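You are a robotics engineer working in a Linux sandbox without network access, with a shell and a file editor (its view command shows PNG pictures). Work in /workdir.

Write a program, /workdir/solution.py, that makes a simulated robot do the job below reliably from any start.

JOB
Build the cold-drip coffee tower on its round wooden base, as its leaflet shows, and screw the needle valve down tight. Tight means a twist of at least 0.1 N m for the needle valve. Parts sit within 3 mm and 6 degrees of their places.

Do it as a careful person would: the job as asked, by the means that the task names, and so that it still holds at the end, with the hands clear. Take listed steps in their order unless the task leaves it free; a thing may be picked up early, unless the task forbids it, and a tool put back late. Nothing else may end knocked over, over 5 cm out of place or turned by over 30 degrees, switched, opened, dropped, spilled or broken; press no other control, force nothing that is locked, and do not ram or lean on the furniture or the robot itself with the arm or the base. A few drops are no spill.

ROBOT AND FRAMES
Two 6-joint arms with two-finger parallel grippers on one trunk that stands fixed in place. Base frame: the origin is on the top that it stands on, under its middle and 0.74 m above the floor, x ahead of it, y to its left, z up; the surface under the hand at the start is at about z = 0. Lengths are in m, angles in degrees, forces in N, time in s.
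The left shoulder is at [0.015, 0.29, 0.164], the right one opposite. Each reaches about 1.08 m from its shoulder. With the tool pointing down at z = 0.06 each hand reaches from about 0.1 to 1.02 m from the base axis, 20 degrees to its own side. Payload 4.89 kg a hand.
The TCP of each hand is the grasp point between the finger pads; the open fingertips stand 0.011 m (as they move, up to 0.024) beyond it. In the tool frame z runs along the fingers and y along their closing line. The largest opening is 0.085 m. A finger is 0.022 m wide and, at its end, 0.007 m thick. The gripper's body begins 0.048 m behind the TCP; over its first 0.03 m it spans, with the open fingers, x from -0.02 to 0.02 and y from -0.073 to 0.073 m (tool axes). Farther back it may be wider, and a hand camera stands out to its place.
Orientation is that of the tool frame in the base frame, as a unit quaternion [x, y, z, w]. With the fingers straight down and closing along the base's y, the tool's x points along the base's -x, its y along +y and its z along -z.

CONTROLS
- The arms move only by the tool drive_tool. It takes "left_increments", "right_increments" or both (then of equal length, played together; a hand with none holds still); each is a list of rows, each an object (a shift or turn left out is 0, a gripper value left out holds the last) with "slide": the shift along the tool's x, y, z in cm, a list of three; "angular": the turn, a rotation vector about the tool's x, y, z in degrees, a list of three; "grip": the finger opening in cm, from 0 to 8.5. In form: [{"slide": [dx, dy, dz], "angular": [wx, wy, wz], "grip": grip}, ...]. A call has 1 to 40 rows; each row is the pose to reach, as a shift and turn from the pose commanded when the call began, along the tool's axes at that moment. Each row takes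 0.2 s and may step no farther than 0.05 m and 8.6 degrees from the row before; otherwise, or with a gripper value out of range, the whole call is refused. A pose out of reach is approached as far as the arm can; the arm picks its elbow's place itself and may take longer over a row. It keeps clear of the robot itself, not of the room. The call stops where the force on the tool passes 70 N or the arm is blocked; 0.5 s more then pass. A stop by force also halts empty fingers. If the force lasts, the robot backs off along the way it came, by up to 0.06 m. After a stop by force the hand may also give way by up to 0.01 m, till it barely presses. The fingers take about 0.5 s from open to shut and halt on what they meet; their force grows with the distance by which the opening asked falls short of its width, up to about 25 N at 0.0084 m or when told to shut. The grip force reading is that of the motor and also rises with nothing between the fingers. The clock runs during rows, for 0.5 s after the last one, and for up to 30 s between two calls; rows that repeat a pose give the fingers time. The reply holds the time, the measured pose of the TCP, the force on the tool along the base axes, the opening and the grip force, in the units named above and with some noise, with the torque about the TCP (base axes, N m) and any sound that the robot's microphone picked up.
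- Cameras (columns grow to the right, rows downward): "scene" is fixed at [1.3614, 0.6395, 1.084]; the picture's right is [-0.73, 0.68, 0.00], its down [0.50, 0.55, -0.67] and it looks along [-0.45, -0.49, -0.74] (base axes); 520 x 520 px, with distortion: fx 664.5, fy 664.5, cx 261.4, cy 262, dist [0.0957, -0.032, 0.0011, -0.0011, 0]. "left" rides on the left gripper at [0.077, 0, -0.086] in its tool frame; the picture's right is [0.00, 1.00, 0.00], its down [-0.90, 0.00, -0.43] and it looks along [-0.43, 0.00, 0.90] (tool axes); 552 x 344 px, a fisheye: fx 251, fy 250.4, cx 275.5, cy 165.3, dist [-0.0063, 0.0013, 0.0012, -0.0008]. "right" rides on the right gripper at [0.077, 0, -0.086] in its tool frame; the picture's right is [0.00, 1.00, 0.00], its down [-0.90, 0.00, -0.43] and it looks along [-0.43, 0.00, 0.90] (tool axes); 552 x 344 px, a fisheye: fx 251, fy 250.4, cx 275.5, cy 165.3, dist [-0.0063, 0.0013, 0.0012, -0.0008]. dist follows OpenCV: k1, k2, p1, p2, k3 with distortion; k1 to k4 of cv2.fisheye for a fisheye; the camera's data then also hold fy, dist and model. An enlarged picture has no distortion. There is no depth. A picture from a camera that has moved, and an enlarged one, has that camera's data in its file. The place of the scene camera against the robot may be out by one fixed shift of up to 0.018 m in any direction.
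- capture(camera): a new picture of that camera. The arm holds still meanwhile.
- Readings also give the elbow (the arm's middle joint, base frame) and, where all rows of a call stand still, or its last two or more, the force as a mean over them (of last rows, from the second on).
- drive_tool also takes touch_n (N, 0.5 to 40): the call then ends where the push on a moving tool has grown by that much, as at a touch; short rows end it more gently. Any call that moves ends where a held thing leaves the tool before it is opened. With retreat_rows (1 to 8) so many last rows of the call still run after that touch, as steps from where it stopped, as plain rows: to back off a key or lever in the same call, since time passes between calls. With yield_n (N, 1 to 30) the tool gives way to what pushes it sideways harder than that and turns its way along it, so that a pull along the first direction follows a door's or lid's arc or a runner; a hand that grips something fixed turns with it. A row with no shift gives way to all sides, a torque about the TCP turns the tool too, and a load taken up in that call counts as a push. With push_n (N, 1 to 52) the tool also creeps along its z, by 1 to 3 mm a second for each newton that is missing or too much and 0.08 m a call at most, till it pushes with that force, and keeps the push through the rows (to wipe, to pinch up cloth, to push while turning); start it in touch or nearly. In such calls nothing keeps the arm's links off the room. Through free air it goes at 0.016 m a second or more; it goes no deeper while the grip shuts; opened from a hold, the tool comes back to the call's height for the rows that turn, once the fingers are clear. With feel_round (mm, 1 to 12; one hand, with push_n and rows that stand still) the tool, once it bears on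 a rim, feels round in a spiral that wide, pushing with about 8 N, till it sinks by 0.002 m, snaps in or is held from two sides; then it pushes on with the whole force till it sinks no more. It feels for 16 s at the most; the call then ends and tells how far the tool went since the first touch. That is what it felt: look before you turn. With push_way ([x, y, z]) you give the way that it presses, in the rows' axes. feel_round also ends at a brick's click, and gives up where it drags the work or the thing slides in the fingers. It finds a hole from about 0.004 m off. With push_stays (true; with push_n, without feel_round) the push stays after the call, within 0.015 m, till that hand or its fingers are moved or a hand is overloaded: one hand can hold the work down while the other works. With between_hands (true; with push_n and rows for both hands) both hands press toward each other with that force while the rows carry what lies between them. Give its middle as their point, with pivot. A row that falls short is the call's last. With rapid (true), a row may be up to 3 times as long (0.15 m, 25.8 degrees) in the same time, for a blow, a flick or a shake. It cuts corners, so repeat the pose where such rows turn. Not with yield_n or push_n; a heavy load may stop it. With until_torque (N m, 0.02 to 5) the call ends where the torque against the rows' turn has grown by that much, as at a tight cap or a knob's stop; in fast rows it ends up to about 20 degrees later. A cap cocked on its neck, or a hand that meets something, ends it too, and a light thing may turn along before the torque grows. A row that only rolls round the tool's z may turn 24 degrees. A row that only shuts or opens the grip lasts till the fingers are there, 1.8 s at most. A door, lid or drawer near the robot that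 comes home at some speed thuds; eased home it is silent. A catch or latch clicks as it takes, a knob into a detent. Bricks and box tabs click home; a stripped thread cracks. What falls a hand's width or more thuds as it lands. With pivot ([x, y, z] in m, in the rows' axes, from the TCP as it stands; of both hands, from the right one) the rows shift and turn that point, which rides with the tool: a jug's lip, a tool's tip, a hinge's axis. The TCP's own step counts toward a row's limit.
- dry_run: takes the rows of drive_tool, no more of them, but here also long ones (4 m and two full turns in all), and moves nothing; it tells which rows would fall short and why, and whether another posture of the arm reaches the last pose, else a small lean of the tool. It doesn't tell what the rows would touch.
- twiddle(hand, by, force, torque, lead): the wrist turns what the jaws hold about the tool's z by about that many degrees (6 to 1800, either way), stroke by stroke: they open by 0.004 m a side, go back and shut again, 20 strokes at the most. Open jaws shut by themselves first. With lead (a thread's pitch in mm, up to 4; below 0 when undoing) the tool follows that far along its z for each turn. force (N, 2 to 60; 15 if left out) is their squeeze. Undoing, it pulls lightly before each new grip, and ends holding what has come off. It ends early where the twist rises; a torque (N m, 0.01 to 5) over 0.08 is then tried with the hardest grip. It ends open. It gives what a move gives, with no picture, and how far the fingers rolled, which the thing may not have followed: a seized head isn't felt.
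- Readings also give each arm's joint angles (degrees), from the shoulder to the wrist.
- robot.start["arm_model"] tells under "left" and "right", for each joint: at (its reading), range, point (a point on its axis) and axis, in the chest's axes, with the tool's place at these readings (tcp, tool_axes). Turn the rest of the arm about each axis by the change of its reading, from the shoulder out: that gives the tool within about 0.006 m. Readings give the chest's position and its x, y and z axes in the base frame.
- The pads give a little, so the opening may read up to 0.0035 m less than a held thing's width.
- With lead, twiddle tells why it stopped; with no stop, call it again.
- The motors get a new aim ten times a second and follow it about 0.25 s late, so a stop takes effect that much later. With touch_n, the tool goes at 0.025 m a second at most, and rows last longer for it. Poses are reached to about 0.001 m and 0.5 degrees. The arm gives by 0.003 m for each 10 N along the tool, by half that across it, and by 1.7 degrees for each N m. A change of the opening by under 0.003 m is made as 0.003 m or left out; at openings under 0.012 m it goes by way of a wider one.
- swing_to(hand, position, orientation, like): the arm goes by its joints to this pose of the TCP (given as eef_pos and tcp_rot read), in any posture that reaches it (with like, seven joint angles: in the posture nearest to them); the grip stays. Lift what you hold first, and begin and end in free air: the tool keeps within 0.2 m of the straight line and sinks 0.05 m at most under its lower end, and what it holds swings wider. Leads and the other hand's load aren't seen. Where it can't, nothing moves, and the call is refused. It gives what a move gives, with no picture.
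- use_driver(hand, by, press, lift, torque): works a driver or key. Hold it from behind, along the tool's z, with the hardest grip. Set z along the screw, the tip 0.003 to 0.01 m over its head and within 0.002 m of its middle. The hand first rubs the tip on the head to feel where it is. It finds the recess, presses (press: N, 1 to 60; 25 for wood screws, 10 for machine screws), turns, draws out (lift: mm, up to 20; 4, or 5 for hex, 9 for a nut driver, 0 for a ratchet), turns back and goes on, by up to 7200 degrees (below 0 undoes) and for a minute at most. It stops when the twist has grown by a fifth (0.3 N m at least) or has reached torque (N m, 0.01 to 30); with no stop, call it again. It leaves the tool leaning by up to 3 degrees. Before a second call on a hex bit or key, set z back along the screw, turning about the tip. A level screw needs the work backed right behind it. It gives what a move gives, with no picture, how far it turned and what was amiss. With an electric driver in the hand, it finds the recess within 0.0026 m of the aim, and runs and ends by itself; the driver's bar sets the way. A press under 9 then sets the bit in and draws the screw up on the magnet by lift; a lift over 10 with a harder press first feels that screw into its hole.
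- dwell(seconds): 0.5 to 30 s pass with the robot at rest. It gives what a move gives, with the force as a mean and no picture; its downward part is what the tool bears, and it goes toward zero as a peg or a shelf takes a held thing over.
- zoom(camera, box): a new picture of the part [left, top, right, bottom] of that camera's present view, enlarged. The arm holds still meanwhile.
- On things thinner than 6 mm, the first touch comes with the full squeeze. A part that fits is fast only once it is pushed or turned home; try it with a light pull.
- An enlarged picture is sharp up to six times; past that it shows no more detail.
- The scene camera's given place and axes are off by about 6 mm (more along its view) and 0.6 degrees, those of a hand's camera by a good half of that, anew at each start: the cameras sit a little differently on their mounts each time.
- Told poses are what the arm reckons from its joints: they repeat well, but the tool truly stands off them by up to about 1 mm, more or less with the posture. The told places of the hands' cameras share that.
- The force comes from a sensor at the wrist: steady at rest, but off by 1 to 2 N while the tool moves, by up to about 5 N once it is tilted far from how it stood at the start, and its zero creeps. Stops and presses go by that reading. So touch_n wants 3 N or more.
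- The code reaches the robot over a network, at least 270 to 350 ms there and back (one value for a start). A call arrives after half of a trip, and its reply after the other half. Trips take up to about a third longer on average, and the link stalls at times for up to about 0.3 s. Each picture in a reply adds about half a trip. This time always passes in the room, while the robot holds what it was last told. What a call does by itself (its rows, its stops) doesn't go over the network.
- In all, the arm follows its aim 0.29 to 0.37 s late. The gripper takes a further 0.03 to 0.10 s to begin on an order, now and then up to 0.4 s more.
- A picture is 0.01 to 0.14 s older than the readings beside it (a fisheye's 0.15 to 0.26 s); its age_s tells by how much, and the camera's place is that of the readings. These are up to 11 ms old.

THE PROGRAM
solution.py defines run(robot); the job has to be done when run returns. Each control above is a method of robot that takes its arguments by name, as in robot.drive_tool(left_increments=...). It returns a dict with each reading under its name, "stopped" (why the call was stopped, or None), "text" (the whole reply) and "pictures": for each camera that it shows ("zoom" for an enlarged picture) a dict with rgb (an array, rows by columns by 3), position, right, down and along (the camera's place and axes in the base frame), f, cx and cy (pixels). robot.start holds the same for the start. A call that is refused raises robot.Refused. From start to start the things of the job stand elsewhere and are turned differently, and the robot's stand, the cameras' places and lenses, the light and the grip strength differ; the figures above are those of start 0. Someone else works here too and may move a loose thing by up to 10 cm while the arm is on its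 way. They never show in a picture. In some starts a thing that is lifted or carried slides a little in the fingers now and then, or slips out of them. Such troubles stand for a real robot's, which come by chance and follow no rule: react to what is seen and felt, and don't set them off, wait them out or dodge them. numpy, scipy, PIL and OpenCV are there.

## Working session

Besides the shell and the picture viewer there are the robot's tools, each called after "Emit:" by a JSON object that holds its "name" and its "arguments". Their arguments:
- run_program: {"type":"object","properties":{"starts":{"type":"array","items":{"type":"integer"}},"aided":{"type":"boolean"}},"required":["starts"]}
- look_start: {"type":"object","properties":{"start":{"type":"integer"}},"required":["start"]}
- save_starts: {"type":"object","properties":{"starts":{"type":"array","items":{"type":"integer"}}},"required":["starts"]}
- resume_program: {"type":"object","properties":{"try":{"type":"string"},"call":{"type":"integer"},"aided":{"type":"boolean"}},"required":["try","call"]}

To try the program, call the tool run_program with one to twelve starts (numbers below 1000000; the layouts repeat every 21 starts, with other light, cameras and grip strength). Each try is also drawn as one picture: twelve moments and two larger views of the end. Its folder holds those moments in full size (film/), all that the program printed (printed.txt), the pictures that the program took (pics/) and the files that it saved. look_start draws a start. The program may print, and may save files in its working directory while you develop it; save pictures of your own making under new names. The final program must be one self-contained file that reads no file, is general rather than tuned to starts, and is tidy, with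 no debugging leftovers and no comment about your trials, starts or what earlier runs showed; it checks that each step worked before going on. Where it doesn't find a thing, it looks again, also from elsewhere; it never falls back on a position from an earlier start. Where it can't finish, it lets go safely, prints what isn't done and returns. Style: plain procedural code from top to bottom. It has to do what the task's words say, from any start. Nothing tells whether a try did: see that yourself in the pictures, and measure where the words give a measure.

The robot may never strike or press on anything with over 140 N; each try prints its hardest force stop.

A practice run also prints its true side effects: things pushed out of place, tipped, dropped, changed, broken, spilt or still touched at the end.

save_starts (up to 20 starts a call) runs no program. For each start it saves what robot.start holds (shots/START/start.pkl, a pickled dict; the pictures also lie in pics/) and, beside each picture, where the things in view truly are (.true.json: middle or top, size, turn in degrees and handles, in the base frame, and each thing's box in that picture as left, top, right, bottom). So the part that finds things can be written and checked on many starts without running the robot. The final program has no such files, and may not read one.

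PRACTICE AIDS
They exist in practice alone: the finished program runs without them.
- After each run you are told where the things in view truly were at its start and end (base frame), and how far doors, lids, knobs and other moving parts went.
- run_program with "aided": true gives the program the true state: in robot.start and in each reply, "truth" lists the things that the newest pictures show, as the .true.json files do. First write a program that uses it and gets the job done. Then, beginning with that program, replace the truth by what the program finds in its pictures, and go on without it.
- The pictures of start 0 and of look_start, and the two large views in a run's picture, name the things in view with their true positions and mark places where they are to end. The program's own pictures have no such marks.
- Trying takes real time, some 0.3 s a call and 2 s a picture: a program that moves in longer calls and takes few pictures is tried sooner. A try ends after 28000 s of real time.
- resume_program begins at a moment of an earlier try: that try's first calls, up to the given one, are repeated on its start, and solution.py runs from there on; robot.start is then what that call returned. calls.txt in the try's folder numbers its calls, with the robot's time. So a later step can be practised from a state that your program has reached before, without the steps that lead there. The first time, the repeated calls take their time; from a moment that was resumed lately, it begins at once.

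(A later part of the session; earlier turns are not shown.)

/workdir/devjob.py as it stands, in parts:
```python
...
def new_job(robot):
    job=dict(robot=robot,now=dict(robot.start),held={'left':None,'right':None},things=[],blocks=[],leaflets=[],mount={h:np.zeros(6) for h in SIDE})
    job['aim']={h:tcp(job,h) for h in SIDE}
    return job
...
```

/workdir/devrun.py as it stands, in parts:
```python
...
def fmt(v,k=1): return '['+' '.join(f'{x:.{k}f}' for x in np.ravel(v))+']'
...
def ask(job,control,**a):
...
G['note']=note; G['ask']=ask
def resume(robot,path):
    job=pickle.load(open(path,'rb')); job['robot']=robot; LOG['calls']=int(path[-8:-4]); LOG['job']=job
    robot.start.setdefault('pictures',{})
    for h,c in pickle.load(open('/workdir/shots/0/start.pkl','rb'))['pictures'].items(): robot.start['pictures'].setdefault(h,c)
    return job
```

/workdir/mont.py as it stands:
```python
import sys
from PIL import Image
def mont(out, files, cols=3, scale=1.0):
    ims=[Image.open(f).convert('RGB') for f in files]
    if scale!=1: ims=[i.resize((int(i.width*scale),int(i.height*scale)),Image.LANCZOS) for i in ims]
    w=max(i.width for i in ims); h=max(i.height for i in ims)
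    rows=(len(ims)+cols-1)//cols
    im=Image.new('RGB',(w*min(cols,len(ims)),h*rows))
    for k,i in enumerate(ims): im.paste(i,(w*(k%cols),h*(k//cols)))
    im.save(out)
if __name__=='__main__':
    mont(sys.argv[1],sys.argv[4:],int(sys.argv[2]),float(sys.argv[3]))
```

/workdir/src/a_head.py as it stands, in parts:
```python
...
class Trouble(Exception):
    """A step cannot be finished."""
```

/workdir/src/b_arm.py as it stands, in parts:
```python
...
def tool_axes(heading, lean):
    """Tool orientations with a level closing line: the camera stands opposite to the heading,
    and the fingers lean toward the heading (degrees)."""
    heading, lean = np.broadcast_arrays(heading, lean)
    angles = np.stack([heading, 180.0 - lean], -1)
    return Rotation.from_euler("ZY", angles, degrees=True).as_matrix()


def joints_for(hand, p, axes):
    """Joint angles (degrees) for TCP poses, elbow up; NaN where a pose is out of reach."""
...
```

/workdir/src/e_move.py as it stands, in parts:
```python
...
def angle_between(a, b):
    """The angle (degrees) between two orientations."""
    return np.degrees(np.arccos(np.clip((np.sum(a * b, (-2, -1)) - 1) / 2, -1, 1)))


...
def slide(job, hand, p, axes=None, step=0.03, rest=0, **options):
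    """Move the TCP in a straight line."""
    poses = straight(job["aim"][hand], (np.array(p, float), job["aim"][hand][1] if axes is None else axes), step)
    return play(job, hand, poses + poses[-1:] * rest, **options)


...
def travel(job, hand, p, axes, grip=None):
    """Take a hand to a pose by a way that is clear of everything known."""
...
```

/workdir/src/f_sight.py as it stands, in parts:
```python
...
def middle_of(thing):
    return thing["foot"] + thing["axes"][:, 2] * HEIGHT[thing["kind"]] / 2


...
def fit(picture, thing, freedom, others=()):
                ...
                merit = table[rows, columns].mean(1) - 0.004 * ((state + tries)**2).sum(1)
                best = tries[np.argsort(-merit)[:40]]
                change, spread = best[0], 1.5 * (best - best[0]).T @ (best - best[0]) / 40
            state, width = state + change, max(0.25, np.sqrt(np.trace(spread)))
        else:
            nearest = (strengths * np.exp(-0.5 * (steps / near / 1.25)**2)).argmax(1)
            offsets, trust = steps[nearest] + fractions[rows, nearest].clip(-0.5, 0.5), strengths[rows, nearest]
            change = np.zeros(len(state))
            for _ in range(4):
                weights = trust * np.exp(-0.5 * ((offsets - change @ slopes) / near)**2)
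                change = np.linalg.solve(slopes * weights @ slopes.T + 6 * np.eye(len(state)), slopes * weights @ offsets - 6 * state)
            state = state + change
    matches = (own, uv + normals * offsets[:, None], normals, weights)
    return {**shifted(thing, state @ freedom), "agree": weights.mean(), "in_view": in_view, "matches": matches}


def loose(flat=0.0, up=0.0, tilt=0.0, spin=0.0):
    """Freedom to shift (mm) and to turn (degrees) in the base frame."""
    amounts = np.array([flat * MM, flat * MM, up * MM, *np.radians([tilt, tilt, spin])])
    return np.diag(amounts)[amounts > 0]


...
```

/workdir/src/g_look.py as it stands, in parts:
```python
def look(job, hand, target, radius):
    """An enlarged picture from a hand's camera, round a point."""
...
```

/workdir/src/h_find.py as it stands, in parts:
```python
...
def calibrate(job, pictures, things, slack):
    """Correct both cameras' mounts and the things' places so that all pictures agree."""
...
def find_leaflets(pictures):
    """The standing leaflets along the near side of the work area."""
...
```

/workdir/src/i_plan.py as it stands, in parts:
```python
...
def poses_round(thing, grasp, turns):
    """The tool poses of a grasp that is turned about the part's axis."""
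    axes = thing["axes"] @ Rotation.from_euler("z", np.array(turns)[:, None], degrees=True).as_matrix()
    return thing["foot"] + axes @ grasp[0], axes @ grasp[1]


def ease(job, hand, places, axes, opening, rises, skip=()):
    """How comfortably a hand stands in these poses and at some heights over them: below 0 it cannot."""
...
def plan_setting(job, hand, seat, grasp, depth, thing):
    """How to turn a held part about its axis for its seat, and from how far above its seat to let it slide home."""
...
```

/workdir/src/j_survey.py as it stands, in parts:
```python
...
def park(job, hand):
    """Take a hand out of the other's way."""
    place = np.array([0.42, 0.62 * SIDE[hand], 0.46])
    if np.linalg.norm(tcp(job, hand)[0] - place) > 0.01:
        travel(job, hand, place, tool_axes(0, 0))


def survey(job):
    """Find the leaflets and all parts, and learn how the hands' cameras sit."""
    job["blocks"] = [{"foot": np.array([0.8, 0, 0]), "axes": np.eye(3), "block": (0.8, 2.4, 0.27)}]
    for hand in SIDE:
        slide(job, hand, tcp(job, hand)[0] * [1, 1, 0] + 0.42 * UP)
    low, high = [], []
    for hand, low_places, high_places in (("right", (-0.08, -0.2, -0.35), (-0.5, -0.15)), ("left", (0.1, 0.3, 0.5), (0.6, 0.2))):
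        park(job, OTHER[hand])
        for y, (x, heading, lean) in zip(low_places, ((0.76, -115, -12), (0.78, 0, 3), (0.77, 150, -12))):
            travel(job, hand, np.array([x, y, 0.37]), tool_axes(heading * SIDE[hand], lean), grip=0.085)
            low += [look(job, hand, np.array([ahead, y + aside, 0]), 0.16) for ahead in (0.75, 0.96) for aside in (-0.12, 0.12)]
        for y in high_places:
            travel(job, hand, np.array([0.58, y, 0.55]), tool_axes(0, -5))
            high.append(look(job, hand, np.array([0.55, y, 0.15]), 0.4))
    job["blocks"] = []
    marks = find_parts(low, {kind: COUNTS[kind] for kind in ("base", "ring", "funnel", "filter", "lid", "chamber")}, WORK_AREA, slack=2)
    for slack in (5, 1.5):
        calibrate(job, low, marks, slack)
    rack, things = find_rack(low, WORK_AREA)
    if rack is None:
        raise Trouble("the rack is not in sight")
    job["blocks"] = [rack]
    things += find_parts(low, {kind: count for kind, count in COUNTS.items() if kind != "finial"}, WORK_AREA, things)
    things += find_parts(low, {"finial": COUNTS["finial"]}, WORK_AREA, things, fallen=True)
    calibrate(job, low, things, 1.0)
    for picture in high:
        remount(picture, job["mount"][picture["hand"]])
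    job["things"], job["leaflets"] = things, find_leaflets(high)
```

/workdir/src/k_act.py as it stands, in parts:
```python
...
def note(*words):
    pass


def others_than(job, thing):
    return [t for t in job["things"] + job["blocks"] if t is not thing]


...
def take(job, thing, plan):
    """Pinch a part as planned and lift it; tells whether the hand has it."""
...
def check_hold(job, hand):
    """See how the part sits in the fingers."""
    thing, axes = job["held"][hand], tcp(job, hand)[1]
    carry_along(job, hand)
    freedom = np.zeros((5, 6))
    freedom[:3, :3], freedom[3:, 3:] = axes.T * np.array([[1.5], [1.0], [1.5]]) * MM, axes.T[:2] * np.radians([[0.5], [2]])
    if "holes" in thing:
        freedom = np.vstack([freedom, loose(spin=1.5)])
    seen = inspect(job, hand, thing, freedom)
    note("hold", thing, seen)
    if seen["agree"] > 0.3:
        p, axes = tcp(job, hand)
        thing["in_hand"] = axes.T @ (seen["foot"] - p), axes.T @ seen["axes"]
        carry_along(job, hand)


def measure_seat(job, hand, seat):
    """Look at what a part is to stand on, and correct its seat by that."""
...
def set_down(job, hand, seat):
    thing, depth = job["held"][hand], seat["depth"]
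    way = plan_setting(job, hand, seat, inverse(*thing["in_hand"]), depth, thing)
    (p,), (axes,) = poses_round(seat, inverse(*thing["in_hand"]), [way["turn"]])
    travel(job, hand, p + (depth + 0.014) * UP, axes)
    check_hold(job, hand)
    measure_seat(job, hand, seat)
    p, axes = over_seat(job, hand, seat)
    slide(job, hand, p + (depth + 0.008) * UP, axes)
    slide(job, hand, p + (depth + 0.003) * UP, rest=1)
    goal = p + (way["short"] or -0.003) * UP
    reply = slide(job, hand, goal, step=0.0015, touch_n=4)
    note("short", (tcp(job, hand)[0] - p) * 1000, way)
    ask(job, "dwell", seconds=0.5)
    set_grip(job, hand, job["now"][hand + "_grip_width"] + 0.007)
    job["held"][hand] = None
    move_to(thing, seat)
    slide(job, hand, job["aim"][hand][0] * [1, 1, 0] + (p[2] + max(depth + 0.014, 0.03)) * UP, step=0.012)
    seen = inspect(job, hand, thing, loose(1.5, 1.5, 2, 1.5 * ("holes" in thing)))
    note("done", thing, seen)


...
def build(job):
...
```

```bash
cd /workdir; cat runs/012_start5/printed.txt | cut -c1-170; ./py mont.py tmp/m.png 6 0.5 runs/012_start5/ov0*.jpg
```

```text
plan carafe merit=0.981 hand=left turn=0 opening=0.06 lift=0.035 lean=-5 shallow=0 taking=0.999 setting=0.985
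   @call 42 t 73.3
  001 look carafe agree 0.67 view 1.00 d=[0.7 0.3 -2.3] rot=[0.0 0.0 0.0] at [726.4 137.8 -2.3]
      46 drive l touch_n z=78.8 F=[0.0 0.2 0.5] M=[-0.04 -0.04 0.01] w=60.4 g=0 
      47 drive l  z=78.9 F=[-0.3 0.2 0.3] M=[-0.08 -0.04 0.02] w=45.2 g=29 
  002 hold carafe agree 0.60 view 0.89 d=[0.5 -0.4 -2.7] rot=[0.1 -0.1 0.0] at [827.3 -12.3 32.0]
  003 seat base agree 0.61 view 0.59 d=[0.5 0.7 -1.5] rot=[0.0 0.0 0.7] at [827.7 -10.9 -1.5]
      54 drive l touch_n z=95.3 F=[-0.1 0.1 -0.8] M=[0.00 -0.05 0.00] w=45.2 g=29 
  short [-0.0 -0.5 -3.3] merit=0.985 turn=10 short=0
      55 dwell l seconds z=95.4 F=[0.1 0.0 -0.9] M=[0.02 -0.02 0.00] w=45.2 g=30 
      56 drive l  z=95.5 F=[0.5 0.0 0.3] M=[0.02 0.04 0.00] w=52.8 g=0 
  004 done carafe agree 0.73 view 0.91 d=[0.1 -1.5 -3.2] rot=[-0.3 0.1 -0.0] at [827.7 -12.4 13.8]
plan funnel merit=0.994 hand=left turn=80 opening=0.068 lift=0.035 lean=-5 shallow=0 taking=1 setting=0.998
   @call 58 t 99.3
  005 look funnel agree 0.79 view 1.00 d=[0.1 1.9 -1.2] rot=[0.0 0.0 0.0] at [852.7 219.4 -1.2]
      62 drive l touch_n z=27.2 F=[0.4 -0.2 0.1] M=[0.02 0.03 -0.01] w=68.8 g=0 
      63 drive l  z=27.4 F=[0.2 -0.3 0.1] M=[0.02 0.00 -0.01] w=53.6 g=30 
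  006 hold funnel agree 0.70 view 0.93 d=[1.0 -0.1 -0.5] rot=[-0.5 -0.1 0.0] at [828.5 -11.1 102.5]
  007 seat carafe agree 0.70 view 0.48 d=[-0.1 -1.4 -1.8] rot=[0.0 0.0 0.0] at [827.6 -12.3 15.2]
      70 drive l touch_n z=108.3 F=[0.2 0.0 2.4] M=[-0.04 0.07 0.00] w=53.6 g=30 
  short [-0.6 0.1 -1.6] merit=0.997 turn=300 short=0
      71 dwell l seconds z=108.3 F=[0.1 -0.6 2.5] M=[0.03 0.05 0.00] w=53.6 g=30 
      72 drive l  z=107.1 F=[0.0 -0.1 0.2] M=[0.02 -0.02 0.01] w=60.8 g=0 
  008 done funnel agree 0.72 view 1.00 d=[-0.6 -0.0 -2.1] rot=[-0.7 0.1 -0.0] at [826.9 -12.3 79.9]
plan post merit=0.993 hand=left turn=70 opening=0.029 lift=0.055 lean=-5 shallow=0 taking=0.999 setting=0.997
   @call 74 t 124.9
  009 look post agree 0.67 view 0.96 d=[0.6 -0.0 -0.5] rot=[0.0 0.0 0.0] at [688.0 -151.2 12.5]
      78 drive l touch_n z=117.3 F=[0.3 -0.4 0.0] M=[0.05 0.01 -0.01] w=28.8 g=0 
      79 drive l  z=117.5 F=[0.0 0.0 0.5] M=[-0.01 0.00 0.00] w=14.8 g=30 
  010 hold post agree 0.63 view 0.90 d=[1.5 -0.2 -1.9] rot=[-0.4 -0.0 -0.0] at [857.6 34.2 32.1]
  011 seat base agree 0.55 view 0.60 d=[0.2 0.3 -0.9] rot=[0.0 0.0 0.5] at [827.8 -10.7 -0.9]
      86 drive l touch_n z=122.8 F=[0.3 -0.1 -0.1] M=[0.04 0.00 0.01] w=14.8 g=29 stopped in row 8 (left hand): the force on the tool changed by as much as was asked; the
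  short [0.2 -0.3 5.9] merit=0.998 turn=330 short=0
      87 dwell l seconds z=122.9 F=[0.3 -0.1 -0.4] M=[0.03 0.03 0.01] w=14.8 g=30 
      88 drive l  z=122.9 F=[0.3 -0.7 0.0] M=[0.11 0.02 0.01] w=21.6 g=0 
  012 done post agree 0.69 view 0.93 d=[0.8 0.4 -0.9] rot=[-0.3 0.0 0.0] at [857.0 35.6 9.6]
plan post merit=0.953 hand=left turn=90 opening=0.029 lift=0.055 lean=-15 shallow=0 taking=0.999 setting=0.997
   @call 90 t 151.0
  013 look post agree 0.54 view 1.00 d=[0.6 0.2 -0.7] rot=[0.0 0.0 0.0] at [733.7 -193.1 12.3]
      94 drive l touch_n z=117.1 F=[0.1 0.2 -0.1] M=[-0.02 0.00 0.00] w=28.4 g=0 
      95 drive l  z=117.3 F=[0.2 0.0 0.4] M=[0.00 0.03 0.00] w=14.8 g=30 
  014 hold post agree 0.67 view 0.89 d=[1.5 0.1 -1.5] rot=[-0.2 -0.3 0.1] at [853.6 -58.4 32.3]
  015 seat base agree 0.60 view 0.33 d=[-0.1 -0.1 -0.9] rot=[0.0 0.0 -1.2] at [827.7 -10.8 -0.9]
      102 drive l touch_n z=122.7 F=[1.2 -1.0 0.0] M=[-0.05 -0.16 0.01] w=14.8 g=30 stopped in row 8 (left hand): the force on the tool changed by as much as was asked; t
  short [0.0 0.4 6.3] merit=0.998 turn=320 short=0
      103 dwell l seconds z=122.9 F=[1.0 -0.6 -0.4] M=[-0.05 -0.14 0.01] w=14.8 g=30 
      104 drive l  z=122.6 F=[0.1 -0.3 -0.4] M=[0.04 0.00 0.00] w=21.6 g=0 
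  016 done post agree 0.68 view 1.00 d=[0.7 -0.8 -1.2] rot=[-0.3 -0.1 -0.0] at [852.9 -59.6 9.3]
plan post merit=0.973 hand=left turn=80 opening=0.029 lift=0.055 lean=-10 shallow=0 taking=0.997 setting=1
   @call 106 t 177.3
  017 look post agree 0.58 view 1.00 d=[0.5 0.1 -0.6] rot=[0.0 0.0 0.0] at [687.9 -193.0 12.4]
      110 drive l touch_n z=117.5 F=[-0.1 0.2 0.3] M=[-0.01 -0.05 0.00] w=28.4 g=0 
      111 drive l  z=117.6 F=[-0.3 -0.2 0.5] M=[0.03 -0.06 0.01] w=14.8 g=30 
  018 hold post agree 0.62 view 0.91 d=[1.1 -0.5 -1.6] rot=[-0.5 -0.1 0.0] at [773.6 -8.8 32.5]
  019 seat base agree 0.62 view 0.43 d=[-0.3 -0.3 -0.8] rot=[0.0 0.0 0.6] at [827.4 -11.1 -0.8]
      118 drive l touch_n z=115.7 F=[-0.3 -0.3 2.3] M=[0.06 -0.01 0.01] w=14.8 g=30 
  short [-0.7 -0.6 -1.0] merit=0.999 turn=320 short=0
      119 dwell l seconds z=115.7 F=[-0.4 -0.2 2.5] M=[0.04 -0.04 0.01] w=14.8 g=30 
      120 drive l  z=114.4 F=[0.0 -0.5 -0.1] M=[0.07 -0.02 0.00] w=21.6 g=0 
  020 done post agree 0.71 view 0.97 d=[-0.7 -0.4 -0.8] rot=[-0.3 0.0 0.0] at [772.7 -9.2 9.7]
plan ring merit=0.983 hand=left turn=50 opening=0.0615 lift=0.035 lean=-5 shallow=0 taking=0.987 setting=0.997
   @call 122 t 205.1
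  021 look ring agree 0.64 view 0.88 d=[0.2 1.5 -0.8] rot=[0.0 0.0 -0.1] at [902.7 350.4 -0.8]
      126 drive l touch_n z=26.8 F=[0.2 0.2 0.2] M=[-0.03 0.01 -0.01] w=61.6 g=0 
      127 drive l  z=27.2 F=[-0.3 -0.2 0.3] M=[0.08 0.05 0.02] w=47.6 g=30 
  022 hold ring agree 0.64 view 0.75 d=[-0.3 1.5 -1.2] rot=[-0.9 -0.3 1.6] at [826.6 -10.6 137.7]
  023 seat post agree 0.64 view 0.19 d=[0.7 1.2 -0.0] rot=[0.0 0.0 0.0] at [857.0 36.5 10.5]
  024 seat post agree 0.00 view 0.00 d=[0.0 0.0 0.0] rot=[0.0 0.0 0.0] at [852.2 -58.9 10.5]
  025 seat post agree 0.00 view 0.00 d=[0.0 0.0 0.0] rot=[0.0 0.0 0.0] at [773.4 -8.9 10.5]
      136 drive l touch_n z=142.4 F=[0.4 0.3 1.8] M=[-0.10 -0.12 0.03] w=47.2 g=29 
  short [-1.1 -0.7 -1.0] merit=0.984 turn=0 short=0
      137 dwell l seconds z=142.3 F=[0.1 0.6 2.3] M=[-0.14 -0.14 0.02] w=47.2 g=30 
      138 drive l  z=142.2 F=[0.2 0.1 0.1] M=[-0.02 0.01 0.01] w=54.8 g=0 
  026 done ring agree 0.65 view 0.91 d=[-0.3 -0.4 -1.3] rot=[-0.5 0.1 -0.1] at [827.3 -10.8 113.7]
plan chamber merit=0.976 hand=left turn=120 opening=0.069 lift=0.035 lean=-10 shallow=0 taking=1 setting=1
   @call 140 t 234.2
  027 look chamber agree 0.62 view 1.00 d=[0.4 1.2 -1.8] rot=[0.0 0.0 0.0] at [837.8 119.0 -1.8]
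      144 drive l touch_n z=66.9 F=[-0.1 -0.1 -0.6] M=[0.01 -0.04 0.01] w=69.6 g=0 
      145 drive l  z=67.1 F=[-0.7 0.0 2.0] M=[-0.02 -0.06 -0.01] w=54.0 g=30 
  028 hold chamber agree 0.61 view 0.96 d=[0.3 0.8 -2.3] rot=[-0.5 0.7 -0.1] at [827.3 -10.9 147.2]
  029 seat ring agree 0.60 view 0.47 d=[-0.6 -0.4 -1.1] rot=[0.0 0.0 -0.5] at [827.0 -10.8 113.9]
      152 drive l touch_n z=174.3 F=[0.4 -0.1 -0.6] M=[0.05 0.02 0.00] w=54.0 g=30 
  short [-1.1 -1.1 -2.1] merit=0.999 turn=290 short=0
      153 dwell l seconds z=174.3 F=[-0.1 0.1 -0.9] M=[0.01 -0.03 0.00] w=54.0 g=30 
      154 drive l  z=174.2 F=[-0.1 -0.2 -0.4] M=[0.04 -0.05 0.00] w=61.2 g=0 
  030 done chamber agree 0.62 view 0.97 d=[-0.7 -0.6 -1.2] rot=[0.2 0.2 -0.0] at [826.2 -11.4 105.8]
plan filter None
   @call 156 t 262.8
Traceback (most recent call last):
  File "solution.py", line 4, in run
    job=resume(robot,'/workdir/runs/011_start5/job0042.pkl'); build(job)
                                                              ~~~~~^^^^^
  File "/workdir/src/k_act.py", line 143, in build
    if not take(job, thing, plan):
           ~~~~^^^^^^^^^^^^^^^^^^
  File "/workdir/src/k_act.py", line 39, in take
    hand, kind = plan["hand"], thing["kind"]
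                 ~~~~^^^^^^^^
TypeError: 'NoneType' object is not subscriptable
```

View /workdir/tmp/m.png

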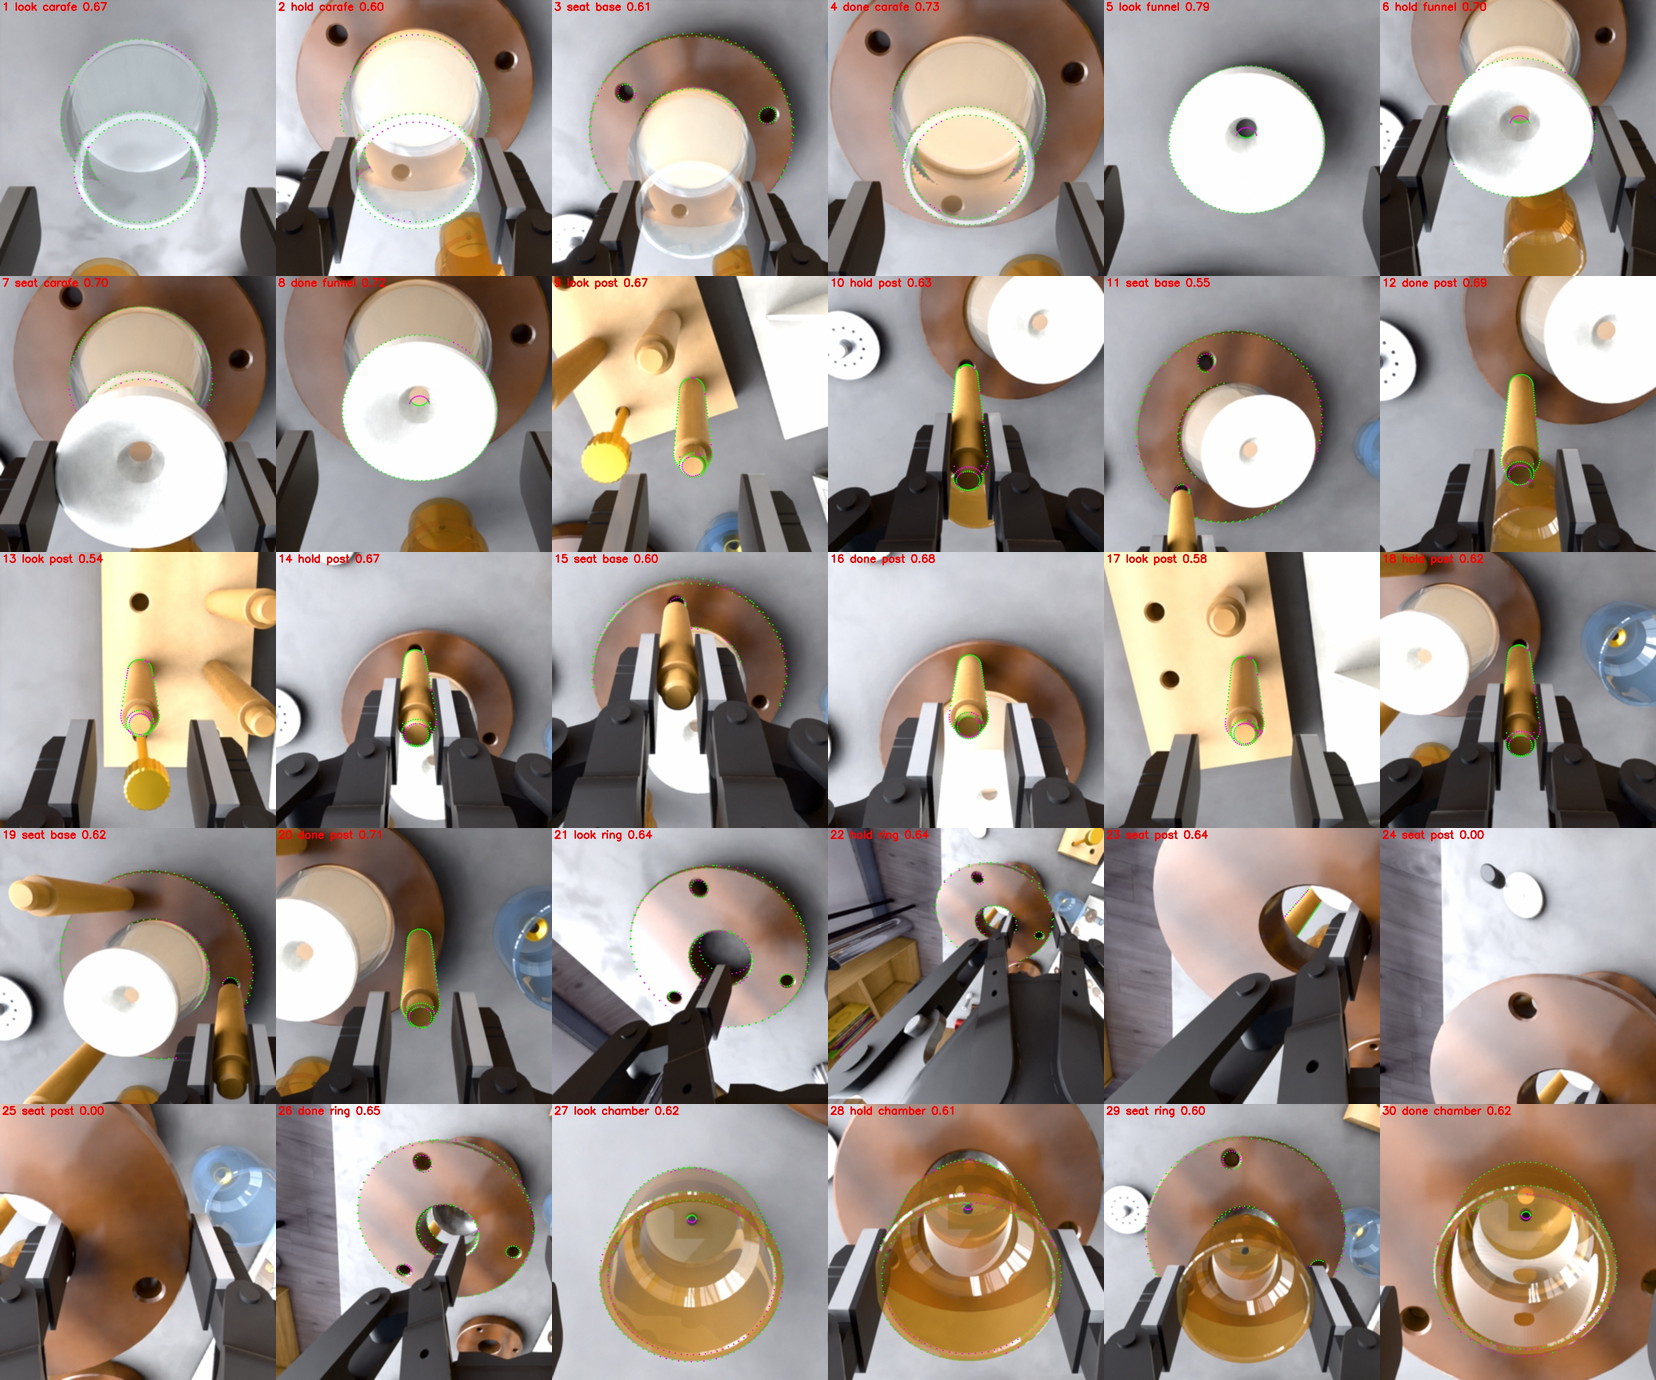

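```bash
cd /workdir
python3 - <<'E'
import re
s=open('src/j_survey.py').read()
s=s.replace('''    job["things"], job["leaflets"] = things, find_leaflets(high)
''','''    job["things"], job["leaflets"] = things, find_leaflets(high)
    return low


def learn_mounts(job, pictures):
    """Close looks at the base from several sides show exactly how each camera sits."""
    base = next(t for t in job["things"] if t["kind"] == "base")
    headings, leans = (a.ravel() for a in np.meshgrid(np.arange(0, 360, 10.0), LEANS[LEANS <= 20]))
    axes = tool_axes(headings, leans)
    places = base["foot"] + 0.085 * UP - 0.02 * axes[:, :, 0]
    for hand in ("left", "right"):
        park(job, OTHER[hand])
        merit = ease(job, hand, places, axes, 0.085, (0, -0.02)) - 0.006 * abs(leans + 10)
        chosen = []
        while len(chosen) < 3 and merit.max() > 0:
            chosen.append(merit.argmax())
            merit[angle_between(axes, axes[chosen[-1]]) < 85] = 0
        for k in sorted(chosen, key=lambda k: joints_for(hand, places[k], axes[k])[0, 5]):
            travel(job, hand, places[k], axes[k])
            pictures = pictures + [look(job, hand, middle_of(base), 0.085)]
    for slack in (1.5, 0.5):
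        calibrate(job, pictures, job["things"], slack)
    for picture in pictures[-6:]:
        note("cal", base, {**fit(picture, base, loose(2, 2, 0, 1.5), others_than(job, base)), "picture": picture})
''')
open('src/j_survey.py','w').write(s)
s=open('src/k_act.py').read()
s=s.replace('''    reply = slide(job, hand, goal, step=0.0015, touch_n=4)
''','''    for _ in range(4):
        reply = slide(job, hand, goal, step=0.0015, touch_n=4)
        if not reply["stopped"] or tcp(job, hand)[0][2] < goal[2] + 0.0045:
            break
''')
s=s.replace('''    ask(job, "dwell", seconds=0.5)
''','''    if seat["kind"] == "needle":
        note("plan", "screw")
        return
''')
s=s.replace('''        if seen["agree"] > 0.3:
            seen["foot"][2] = support''','''        if seen["agree"] > 0.3 and seen["in_view"] > 0.25:
            seen["foot"][2] = support''')
s=s.replace('''        if not take(job, thing, plan):
''','''        if plan is None:
            raise Trouble("no plan")
        if seat["kind"] == "ring":
            hand = plan["hand"]
            park(job, OTHER[hand])
            (p,), (axes,) = poses_round(seat, plan["grasp"], [plan_setting(job, hand, seat, plan["grasp"], seat["depth"], thing)["turn"]])
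            travel(job, hand, p + 0.035 * UP, axes, grip=0.085)
            measure_seat(job, hand, seat)
        if not take(job, thing, plan):
''')
open('src/k_act.py','w').write(s)
s=open('devrun.py').read()
s=s.replace('''def resume(''','''def guarded(f,*a):
    try: f(*a)
    except Exception as e:
        traceback.print_exc(limit=-2,file=sys.stdout)
def quiet():
    """print goes to log.txt; only the tail is shown"""
    sys.stdout=open('log.txt','w',buffering=1)
def tail(n=3):
    sys.stdout.close(); sys.stdout=sys.__stdout__; print(''.join(l[:150].rstrip()+'\\n' for l in open('log.txt').readlines()[-n:]))
def resume(''')
open('devrun.py','w').write(s)
E
cat > solution.py <<'E'
import sys; sys.path.insert(0,'/workdir')
from devrun import *
def go(robot):
    job=new_job(robot); pickle.dump(robot.start.get('truth'),open('truth.pkl','wb')); low=survey(job); note('plan','surveyed'); print(fmt(job['mount']['left']*1000),fmt(job['mount']['right']*1000))
    learn_mounts(job,low); print(fmt(job['mount']['left']*1000),fmt(job['mount']['right']*1000)); build(job)
def run(robot):
    quiet(); guarded(go,robot); tail()
E
./py -c "import devrun"
```

```text
(no output)
```

Emit:
{"name": "run_program", "arguments": {"starts": [9,2,4,6,7,8], "aided": true}}

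```text
start 9: the program ran to its end; ended at 132 s after 51 calls; force stops 0; side effects: none; picture: runs/013_start9/film.png
truly, at the start (base frame, m): tower base middle [0.76, 0.188, 0.01], turned 5.0 degrees; tower post middle [0.776, -0.013, 0.07], turned 80.0 degrees; tower post middle [0.71, -0.13, 0.07], turned 80.0 degrees; tower post middle [0.717, -0.088, 0.07], turned 80.0 degrees; tower post middle [0.724, -0.047, 0.07], turned 80.0 degrees; tower post middle [0.731, -0.005, 0.07], turned 80.0 degrees; tower post middle [0.738, 0.036, 0.07], turned 80.0 degrees; brass finial middle [0.846, -0.026, 0.013], turned 52.0 degrees; brass finial middle [0.84, -0.105, 0.013], turned -131.0 degrees; brass finial middle [0.726, -0.207, 0.013], turned 73.0 degrees; tower ring middle [0.901, 0.556, 0.01], turned 177.0 degrees; tower ring middle [0.73, 0.475, 0.01], turned 90.0 degrees; small carafe middle [0.736, 0.323, 0.036], turned 99.0 degrees; drip funnel middle [0.92, 0.285, 0.009], turned 10.0 degrees; amber coffee chamber middle [0.889, 0.404, 0.033], turned -39.0 degrees; stemmed filter middle [0.881, 0.188, 0.027], turned 92.0 degrees
truly, at the end (base frame, m): tower base middle [0.76, 0.188, 0.01], turned 5.0 degrees; tower post middle [0.776, -0.013, 0.07], turned 80.0 degrees; tower post middle [0.71, -0.13, 0.07], turned 80.0 degrees; tower post middle [0.717, -0.088, 0.07], turned 80.0 degrees; tower post middle [0.724, -0.047, 0.07], turned 80.0 degrees; tower post middle [0.731, -0.005, 0.07], turned 80.0 degrees; tower post middle [0.738, 0.036, 0.07], turned 80.0 degrees; brass finial middle [0.846, -0.026, 0.013], turned 52.0 degrees; brass finial middle [0.84, -0.105, 0.013], turned -131.0 degrees; brass finial middle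 [0.726, -0.207, 0.013], turned 73.0 degrees; tower ring middle [0.901, 0.556, 0.01], turned 177.0 degrees; tower ring middle [0.73, 0.475, 0.01], turned 90.0 degrees; small carafe middle [0.736, 0.323, 0.036], turned 99.0 degrees; drip funnel middle [0.92, 0.285, 0.009], turned 10.0 degrees; amber coffee chamber middle [0.889, 0.404, 0.033], turned -39.0 degrees; stemmed filter middle [0.881, 0.188, 0.027], turned 92.0 degrees
  File "/workdir/src/k_act.py", line 149, in build
    raise Trouble("no plan")
devjob.Trouble: no plan

start 2: the program ran to its end; ended at 181 s after 70 calls; force stops 0; side effects: none; picture: runs/013_start2/film.png
truly, at the start (base frame, m): tower base middle [0.826, -0.033, 0.01], turned 89.0 degrees; tower post middle [0.733, -0.193, 0.07], turned 90.0 degrees; tower post middle [0.687, -0.319, 0.07], turned 90.0 degrees; tower post middle [0.687, -0.277, 0.07], turned 90.0 degrees; tower post middle [0.687, -0.235, 0.07], turned 90.0 degrees; tower post middle [0.687, -0.193, 0.07], turned 90.0 degrees; tower post middle [0.687, -0.151, 0.07], turned 90.0 degrees; brass finial middle [0.954, -0.31, 0.013], turned 90.0 degrees; brass finial middle [0.717, -0.025, 0.013], turned -33.0 degrees; brass finial middle [0.912, -0.147, 0.013], turned 102.0 degrees; tower ring middle [0.915, 0.307, 0.01], turned -94.0 degrees; tower ring middle [0.734, 0.327, 0.01], turned 89.0 degrees; small carafe middle [0.728, 0.16, 0.036], turned 86.0 degrees; drip funnel middle [0.952, 0.176, 0.009], turned -66.0 degrees; amber coffee chamber middle [0.858, 0.147, 0.033], turned 82.0 degrees; stemmed filter middle [0.854, -0.181, 0.027], turned -59.0 degrees
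truly, at the end (base frame, m): tower base middle [0.826, -0.033, 0.01], turned 89.0 degrees; tower post middle [0.733, -0.193, 0.07], turned 90.0 degrees; tower post middle [0.687, -0.319, 0.07], turned 90.0 degrees; tower post middle [0.687, -0.277, 0.07], turned 90.0 degrees; tower post middle [0.687, -0.235, 0.07], turned 90.0 degrees; tower post middle [0.687, -0.193, 0.07], turned 90.0 degrees; tower post middle [0.687, -0.151, 0.07], turned 90.0 degrees; brass finial middle [0.954, -0.31, 0.013], turned 90.0 degrees; brass finial middle [0.717, -0.025, 0.013], turned -33.0 degrees; brass finial middle [0.912, -0.147, 0.013], turned 102.0 degrees; tower ring middle [0.915, 0.307, 0.01], turned -94.0 degrees; tower ring middle [0.734, 0.327, 0.01], turned 89.0 degrees; small carafe middle [0.825, -0.032, 0.052], turned 75.0 degrees; drip funnel middle [0.952, 0.176, 0.009], turned -66.0 degrees; amber coffee chamber middle [0.858, 0.147, 0.033], turned 82.0 degrees; stemmed filter middle [0.854, -0.181, 0.027], turned -59.0 degrees
  File "/workdir/src/k_act.py", line 149, in build
    raise Trouble("no plan")
devjob.Trouble: no plan

start 4: the program ran to its end; ended at 171 s after 70 calls; force stops 0; side effects: none; picture: runs/013_start4/film.png
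truly, at the start (base frame, m): tower base middle [0.827, 0.023, 0.01], turned 94.0 degrees; tower post middle [0.733, -0.143, 0.07], turned 90.0 degrees; tower post middle [0.687, -0.269, 0.07], turned 90.0 degrees; tower post middle [0.687, -0.227, 0.07], turned 90.0 degrees; tower post middle [0.687, -0.185, 0.07], turned 90.0 degrees; tower post middle [0.687, -0.143, 0.07], turned 90.0 degrees; tower post middle [0.687, -0.101, 0.07], turned 90.0 degrees; brass finial middle [0.704, -0.353, 0.013], turned -51.0 degrees; brass finial middle [0.681, 0.085, 0.013], turned -50.0 degrees; brass finial middle [0.785, -0.275, 0.013], turned 26.0 degrees; tower ring middle [0.917, 0.32, 0.01], turned -5.0 degrees; tower ring middle [0.742, 0.338, 0.01], turned 85.0 degrees; small carafe middle [0.749, 0.184, 0.036], turned 4.0 degrees; drip funnel middle [0.938, 0.178, 0.009], turned 8.0 degrees; amber coffee chamber middle [0.84, 0.175, 0.033], turned 87.0 degrees; stemmed filter middle [0.797, -0.359, 0.027], turned -52.0 degrees
truly, at the end (base frame, m): tower base middle [0.827, 0.023, 0.01], turned 94.0 degrees; tower post middle [0.733, -0.143, 0.07], turned 90.0 degrees; tower post middle [0.687, -0.269, 0.07], turned 90.0 degrees; tower post middle [0.687, -0.227, 0.07], turned 90.0 degrees; tower post middle [0.687, -0.185, 0.07], turned 90.0 degrees; tower post middle [0.687, -0.143, 0.07], turned 90.0 degrees; tower post middle [0.687, -0.101, 0.07], turned 90.0 degrees; brass finial middle [0.704, -0.353, 0.013], turned -51.0 degrees; brass finial middle [0.681, 0.085, 0.013], turned -50.0 degrees; brass finial middle [0.785, -0.275, 0.013], turned 26.0 degrees; tower ring middle [0.917, 0.32, 0.01], turned -5.0 degrees; tower ring middle [0.742, 0.338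, 0.01], turned 85.0 degrees; small carafe middle [0.827, 0.023, 0.052], turned -12.0 degrees; drip funnel middle [0.938, 0.178, 0.009], turned 8.0 degrees; amber coffee chamber middle [0.84, 0.175, 0.033], turned 87.0 degrees; stemmed filter middle [0.797, -0.359, 0.027], turned -52.0 degrees
  File "/workdir/src/k_act.py", line 149, in build
    raise Trouble("no plan")
devjob.Trouble: no plan

start 6: the program ran to its end; ended at 180 s after 70 calls; force stops 0; side effects: none; picture: runs/013_start6/film.png
truly, at the start (base frame, m): tower base middle [0.799, -0.033, 0.01], turned 90.0 degrees; tower post middle [0.738, -0.234, 0.07], turned 89.0 degrees; tower post middle [0.69, -0.36, 0.07], turned 89.0 degrees; tower post middle [0.691, -0.318, 0.07], turned 89.0 degrees; tower post middle [0.691, -0.276, 0.07], turned 89.0 degrees; tower post middle [0.692, -0.234, 0.07], turned 89.0 degrees; tower post middle [0.692, -0.192, 0.07], turned 89.0 degrees; brass finial middle [0.902, -0.236, 0.013], turned 61.0 degrees; brass finial middle [0.937, -0.202, 0.013], turned -180.0 degrees; brass finial middle [0.871, -0.324, 0.013], turned -18.0 degrees; tower ring middle [0.907, 0.294, 0.01], turned -178.0 degrees; tower ring middle [0.753, 0.271, 0.01], turned 90.0 degrees; small carafe middle [0.778, 0.134, 0.036], turned 106.0 degrees; drip funnel middle [0.93, 0.046, 0.009], turned -142.0 degrees; amber coffee chamber middle [0.865, 0.143, 0.033], turned -90.0 degrees; stemmed filter middle [0.992, -0.201, 0.027], turned -119.0 degrees
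truly, at the end (base frame, m): tower base middle [0.799, -0.033, 0.01], turned 90.0 degrees; tower post middle [0.738, -0.234, 0.07], turned 89.0 degrees; tower post middle [0.69, -0.36, 0.07], turned 89.0 degrees; tower post middle [0.691, -0.318, 0.07], turned 89.0 degrees; tower post middle [0.691, -0.276, 0.07], turned 89.0 degrees; tower post middle [0.692, -0.234, 0.07], turned 89.0 degrees; tower post middle [0.692, -0.192, 0.07], turned 89.0 degrees; brass finial middle [0.902, -0.236, 0.013], turned 61.0 degrees; brass finial middle [0.937, -0.202, 0.013], turned -180.0 degrees; brass finial middle [0.871, -0.324, 0.013], turned -18.0 degrees; tower ring middle [0.907, 0.294, 0.01], turned -178.0 degrees; tower ring middle [0.753, 0.271, 0.01], turned 90.0 degrees; small carafe middle [0.8, -0.033, 0.052], turned 96.0 degrees; drip funnel middle [0.93, 0.046, 0.009], turned -142.0 degrees; amber coffee chamber middle [0.865, 0.143, 0.033], turned -90.0 degrees; stemmed filter middle [0.992, -0.201, 0.027], turned -119.0 degrees
  File "/workdir/src/k_act.py", line 149, in build
    raise Trouble("no plan")
devjob.Trouble: no plan

start 7: the program ran to its end; ended at 153 s after 57 calls; force stops 0; side effects: none; picture: runs/013_start7/film.png
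truly, at the start (base frame, m): tower base middle [0.82, -0.01, 0.01], turned 90.0 degrees; tower post middle [0.737, -0.193, 0.07], turned 89.0 degrees; tower post middle [0.689, -0.318, 0.07], turned 89.0 degrees; tower post middle [0.69, -0.276, 0.07], turned 89.0 degrees; tower post middle [0.69, -0.234, 0.07], turned 89.0 degrees; tower post middle [0.691, -0.192, 0.07], turned 89.0 degrees; tower post middle [0.691, -0.15, 0.07], turned 89.0 degrees; brass finial middle [0.67, -0.408, 0.013], turned -67.0 degrees; brass finial middle [0.909, -0.216, 0.013], turned -43.0 degrees; brass finial middle [0.708, -0.059, 0.013], turned 163.0 degrees; tower ring middle [0.916, 0.301, 0.01], turned -134.0 degrees; tower ring middle [0.724, 0.34, 0.01], turned 3.0 degrees; small carafe middle [0.736, 0.161, 0.036], turned -63.0 degrees; drip funnel middle [0.974, 0.154, 0.009], turned -15.0 degrees; amber coffee chamber middle [0.942, 0.05, 0.033], turned 161.0 degrees; stemmed filter middle [0.709, 0.048, 0.027], turned 29.0 degrees
truly, at the end (base frame, m): tower base middle [0.82, -0.01, 0.01], turned 90.0 degrees; tower post middle [0.737, -0.193, 0.07], turned 89.0 degrees; tower post middle [0.689, -0.318, 0.07], turned 89.0 degrees; tower post middle [0.69, -0.276, 0.07], turned 89.0 degrees; tower post middle [0.69, -0.234, 0.07], turned 89.0 degrees; tower post middle [0.691, -0.192, 0.07], turned 89.0 degrees; tower post middle [0.691, -0.15, 0.07], turned 89.0 degrees; brass finial middle [0.67, -0.408, 0.013], turned -67.0 degrees; brass finial middle [0.909, -0.216, 0.013], turned -43.0 degrees; brass finial middle [0.708, -0.059, 0.013], turned 163.0 degrees; tower ring middle [0.916, 0.301, 0.01], turned -134.0 degrees; tower ring middle [0.724,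 0.34, 0.01], turned 3.0 degrees; small carafe middle [0.83, 0.166, 0.036], turned -65.0 degrees; drip funnel middle [0.974, 0.154, 0.009], turned -15.0 degrees; amber coffee chamber middle [0.942, 0.05, 0.033], turned 161.0 degrees; stemmed filter middle [0.709, 0.048, 0.027], turned 29.0 degrees
  File "/workdir/src/k_act.py", line 157, in build
    raise Trouble("not taken")
devjob.Trouble: not taken

start 8: the program ran to its end; ended at 510 s after 272 calls; force stops 0; side effects: none; picture: runs/013_start8/film.png
truly, at the start (base frame, m): tower base middle [0.859, 0.176, 0.01], turned -89.0 degrees; tower post middle [0.727, 0.001, 0.07], turned 91.0 degrees; tower post middle [0.684, -0.127, 0.07], turned 91.0 degrees; tower post middle [0.683, -0.085, 0.07], turned 91.0 degrees; tower post middle [0.682, -0.043, 0.07], turned 91.0 degrees; tower post middle [0.681, -0.001, 0.07], turned 91.0 degrees; tower post middle [0.68, 0.041, 0.07], turned 91.0 degrees; brass finial middle [0.799, -0.153, 0.013], turned 8.0 degrees; brass finial middle [1.002, -0.106, 0.013], turned 39.0 degrees; brass finial middle [0.871, -0.155, 0.013], turned -6.0 degrees; tower ring middle [0.922, 0.504, 0.01], turned 176.0 degrees; tower ring middle [0.755, 0.535, 0.01], turned -86.0 degrees; small carafe middle [0.793, 0.315, 0.036], turned 59.0 degrees; drip funnel middle [0.934, 0.303, 0.009], turned -88.0 degrees; amber coffee chamber middle [0.729, 0.418, 0.033], turned -178.0 degrees; stemmed filter middle [0.714, 0.182, 0.027], turned -59.0 degrees
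truly, at the end (base frame, m): tower base middle [0.859, 0.176, 0.01], turned -89.0 degrees; tower post middle [0.914, 0.178, 0.068], turned 82.0 degrees; tower post middle [0.913, 0.177, 0.182], turned 143.0 degrees; tower post middle [0.833, 0.128, 0.183], turned 112.0 degrees; tower post middle [0.83, 0.223, 0.183], turned 113.0 degrees; tower post middle [0.83, 0.223, 0.068], turned 112.0 degrees; tower post middle [0.832, 0.128, 0.068], turned 102.0 degrees; brass finial middle [0.913, 0.178, 0.254], turned 29.0 degrees; brass finial middle [1.002, -0.106, 0.013], turned 39.0 degrees; brass finial middle [0.871, -0.155, 0.013], turned -6.0 degrees; tower ring middle [0.859, 0.176, 0.125], turned 151.0 degrees; tower ring middle [0.859, 0.176, 0.24], turned 32.0 degrees; small carafe middle [0.859, 0.176, 0.052], turned 51.0 degrees; drip funnel middle [0.858, 0.176, 0.09], turned -97.0 degrees; amber coffee chamber middle [0.858, 0.175, 0.14], turned -157.0 degrees; stemmed filter middle [0.858, 0.175, 0.138], turned 24.0 degrees
  File "/workdir/src/k_act.py", line 149, in build
    raise Trouble("no plan")
devjob.Trouble: no plan
```

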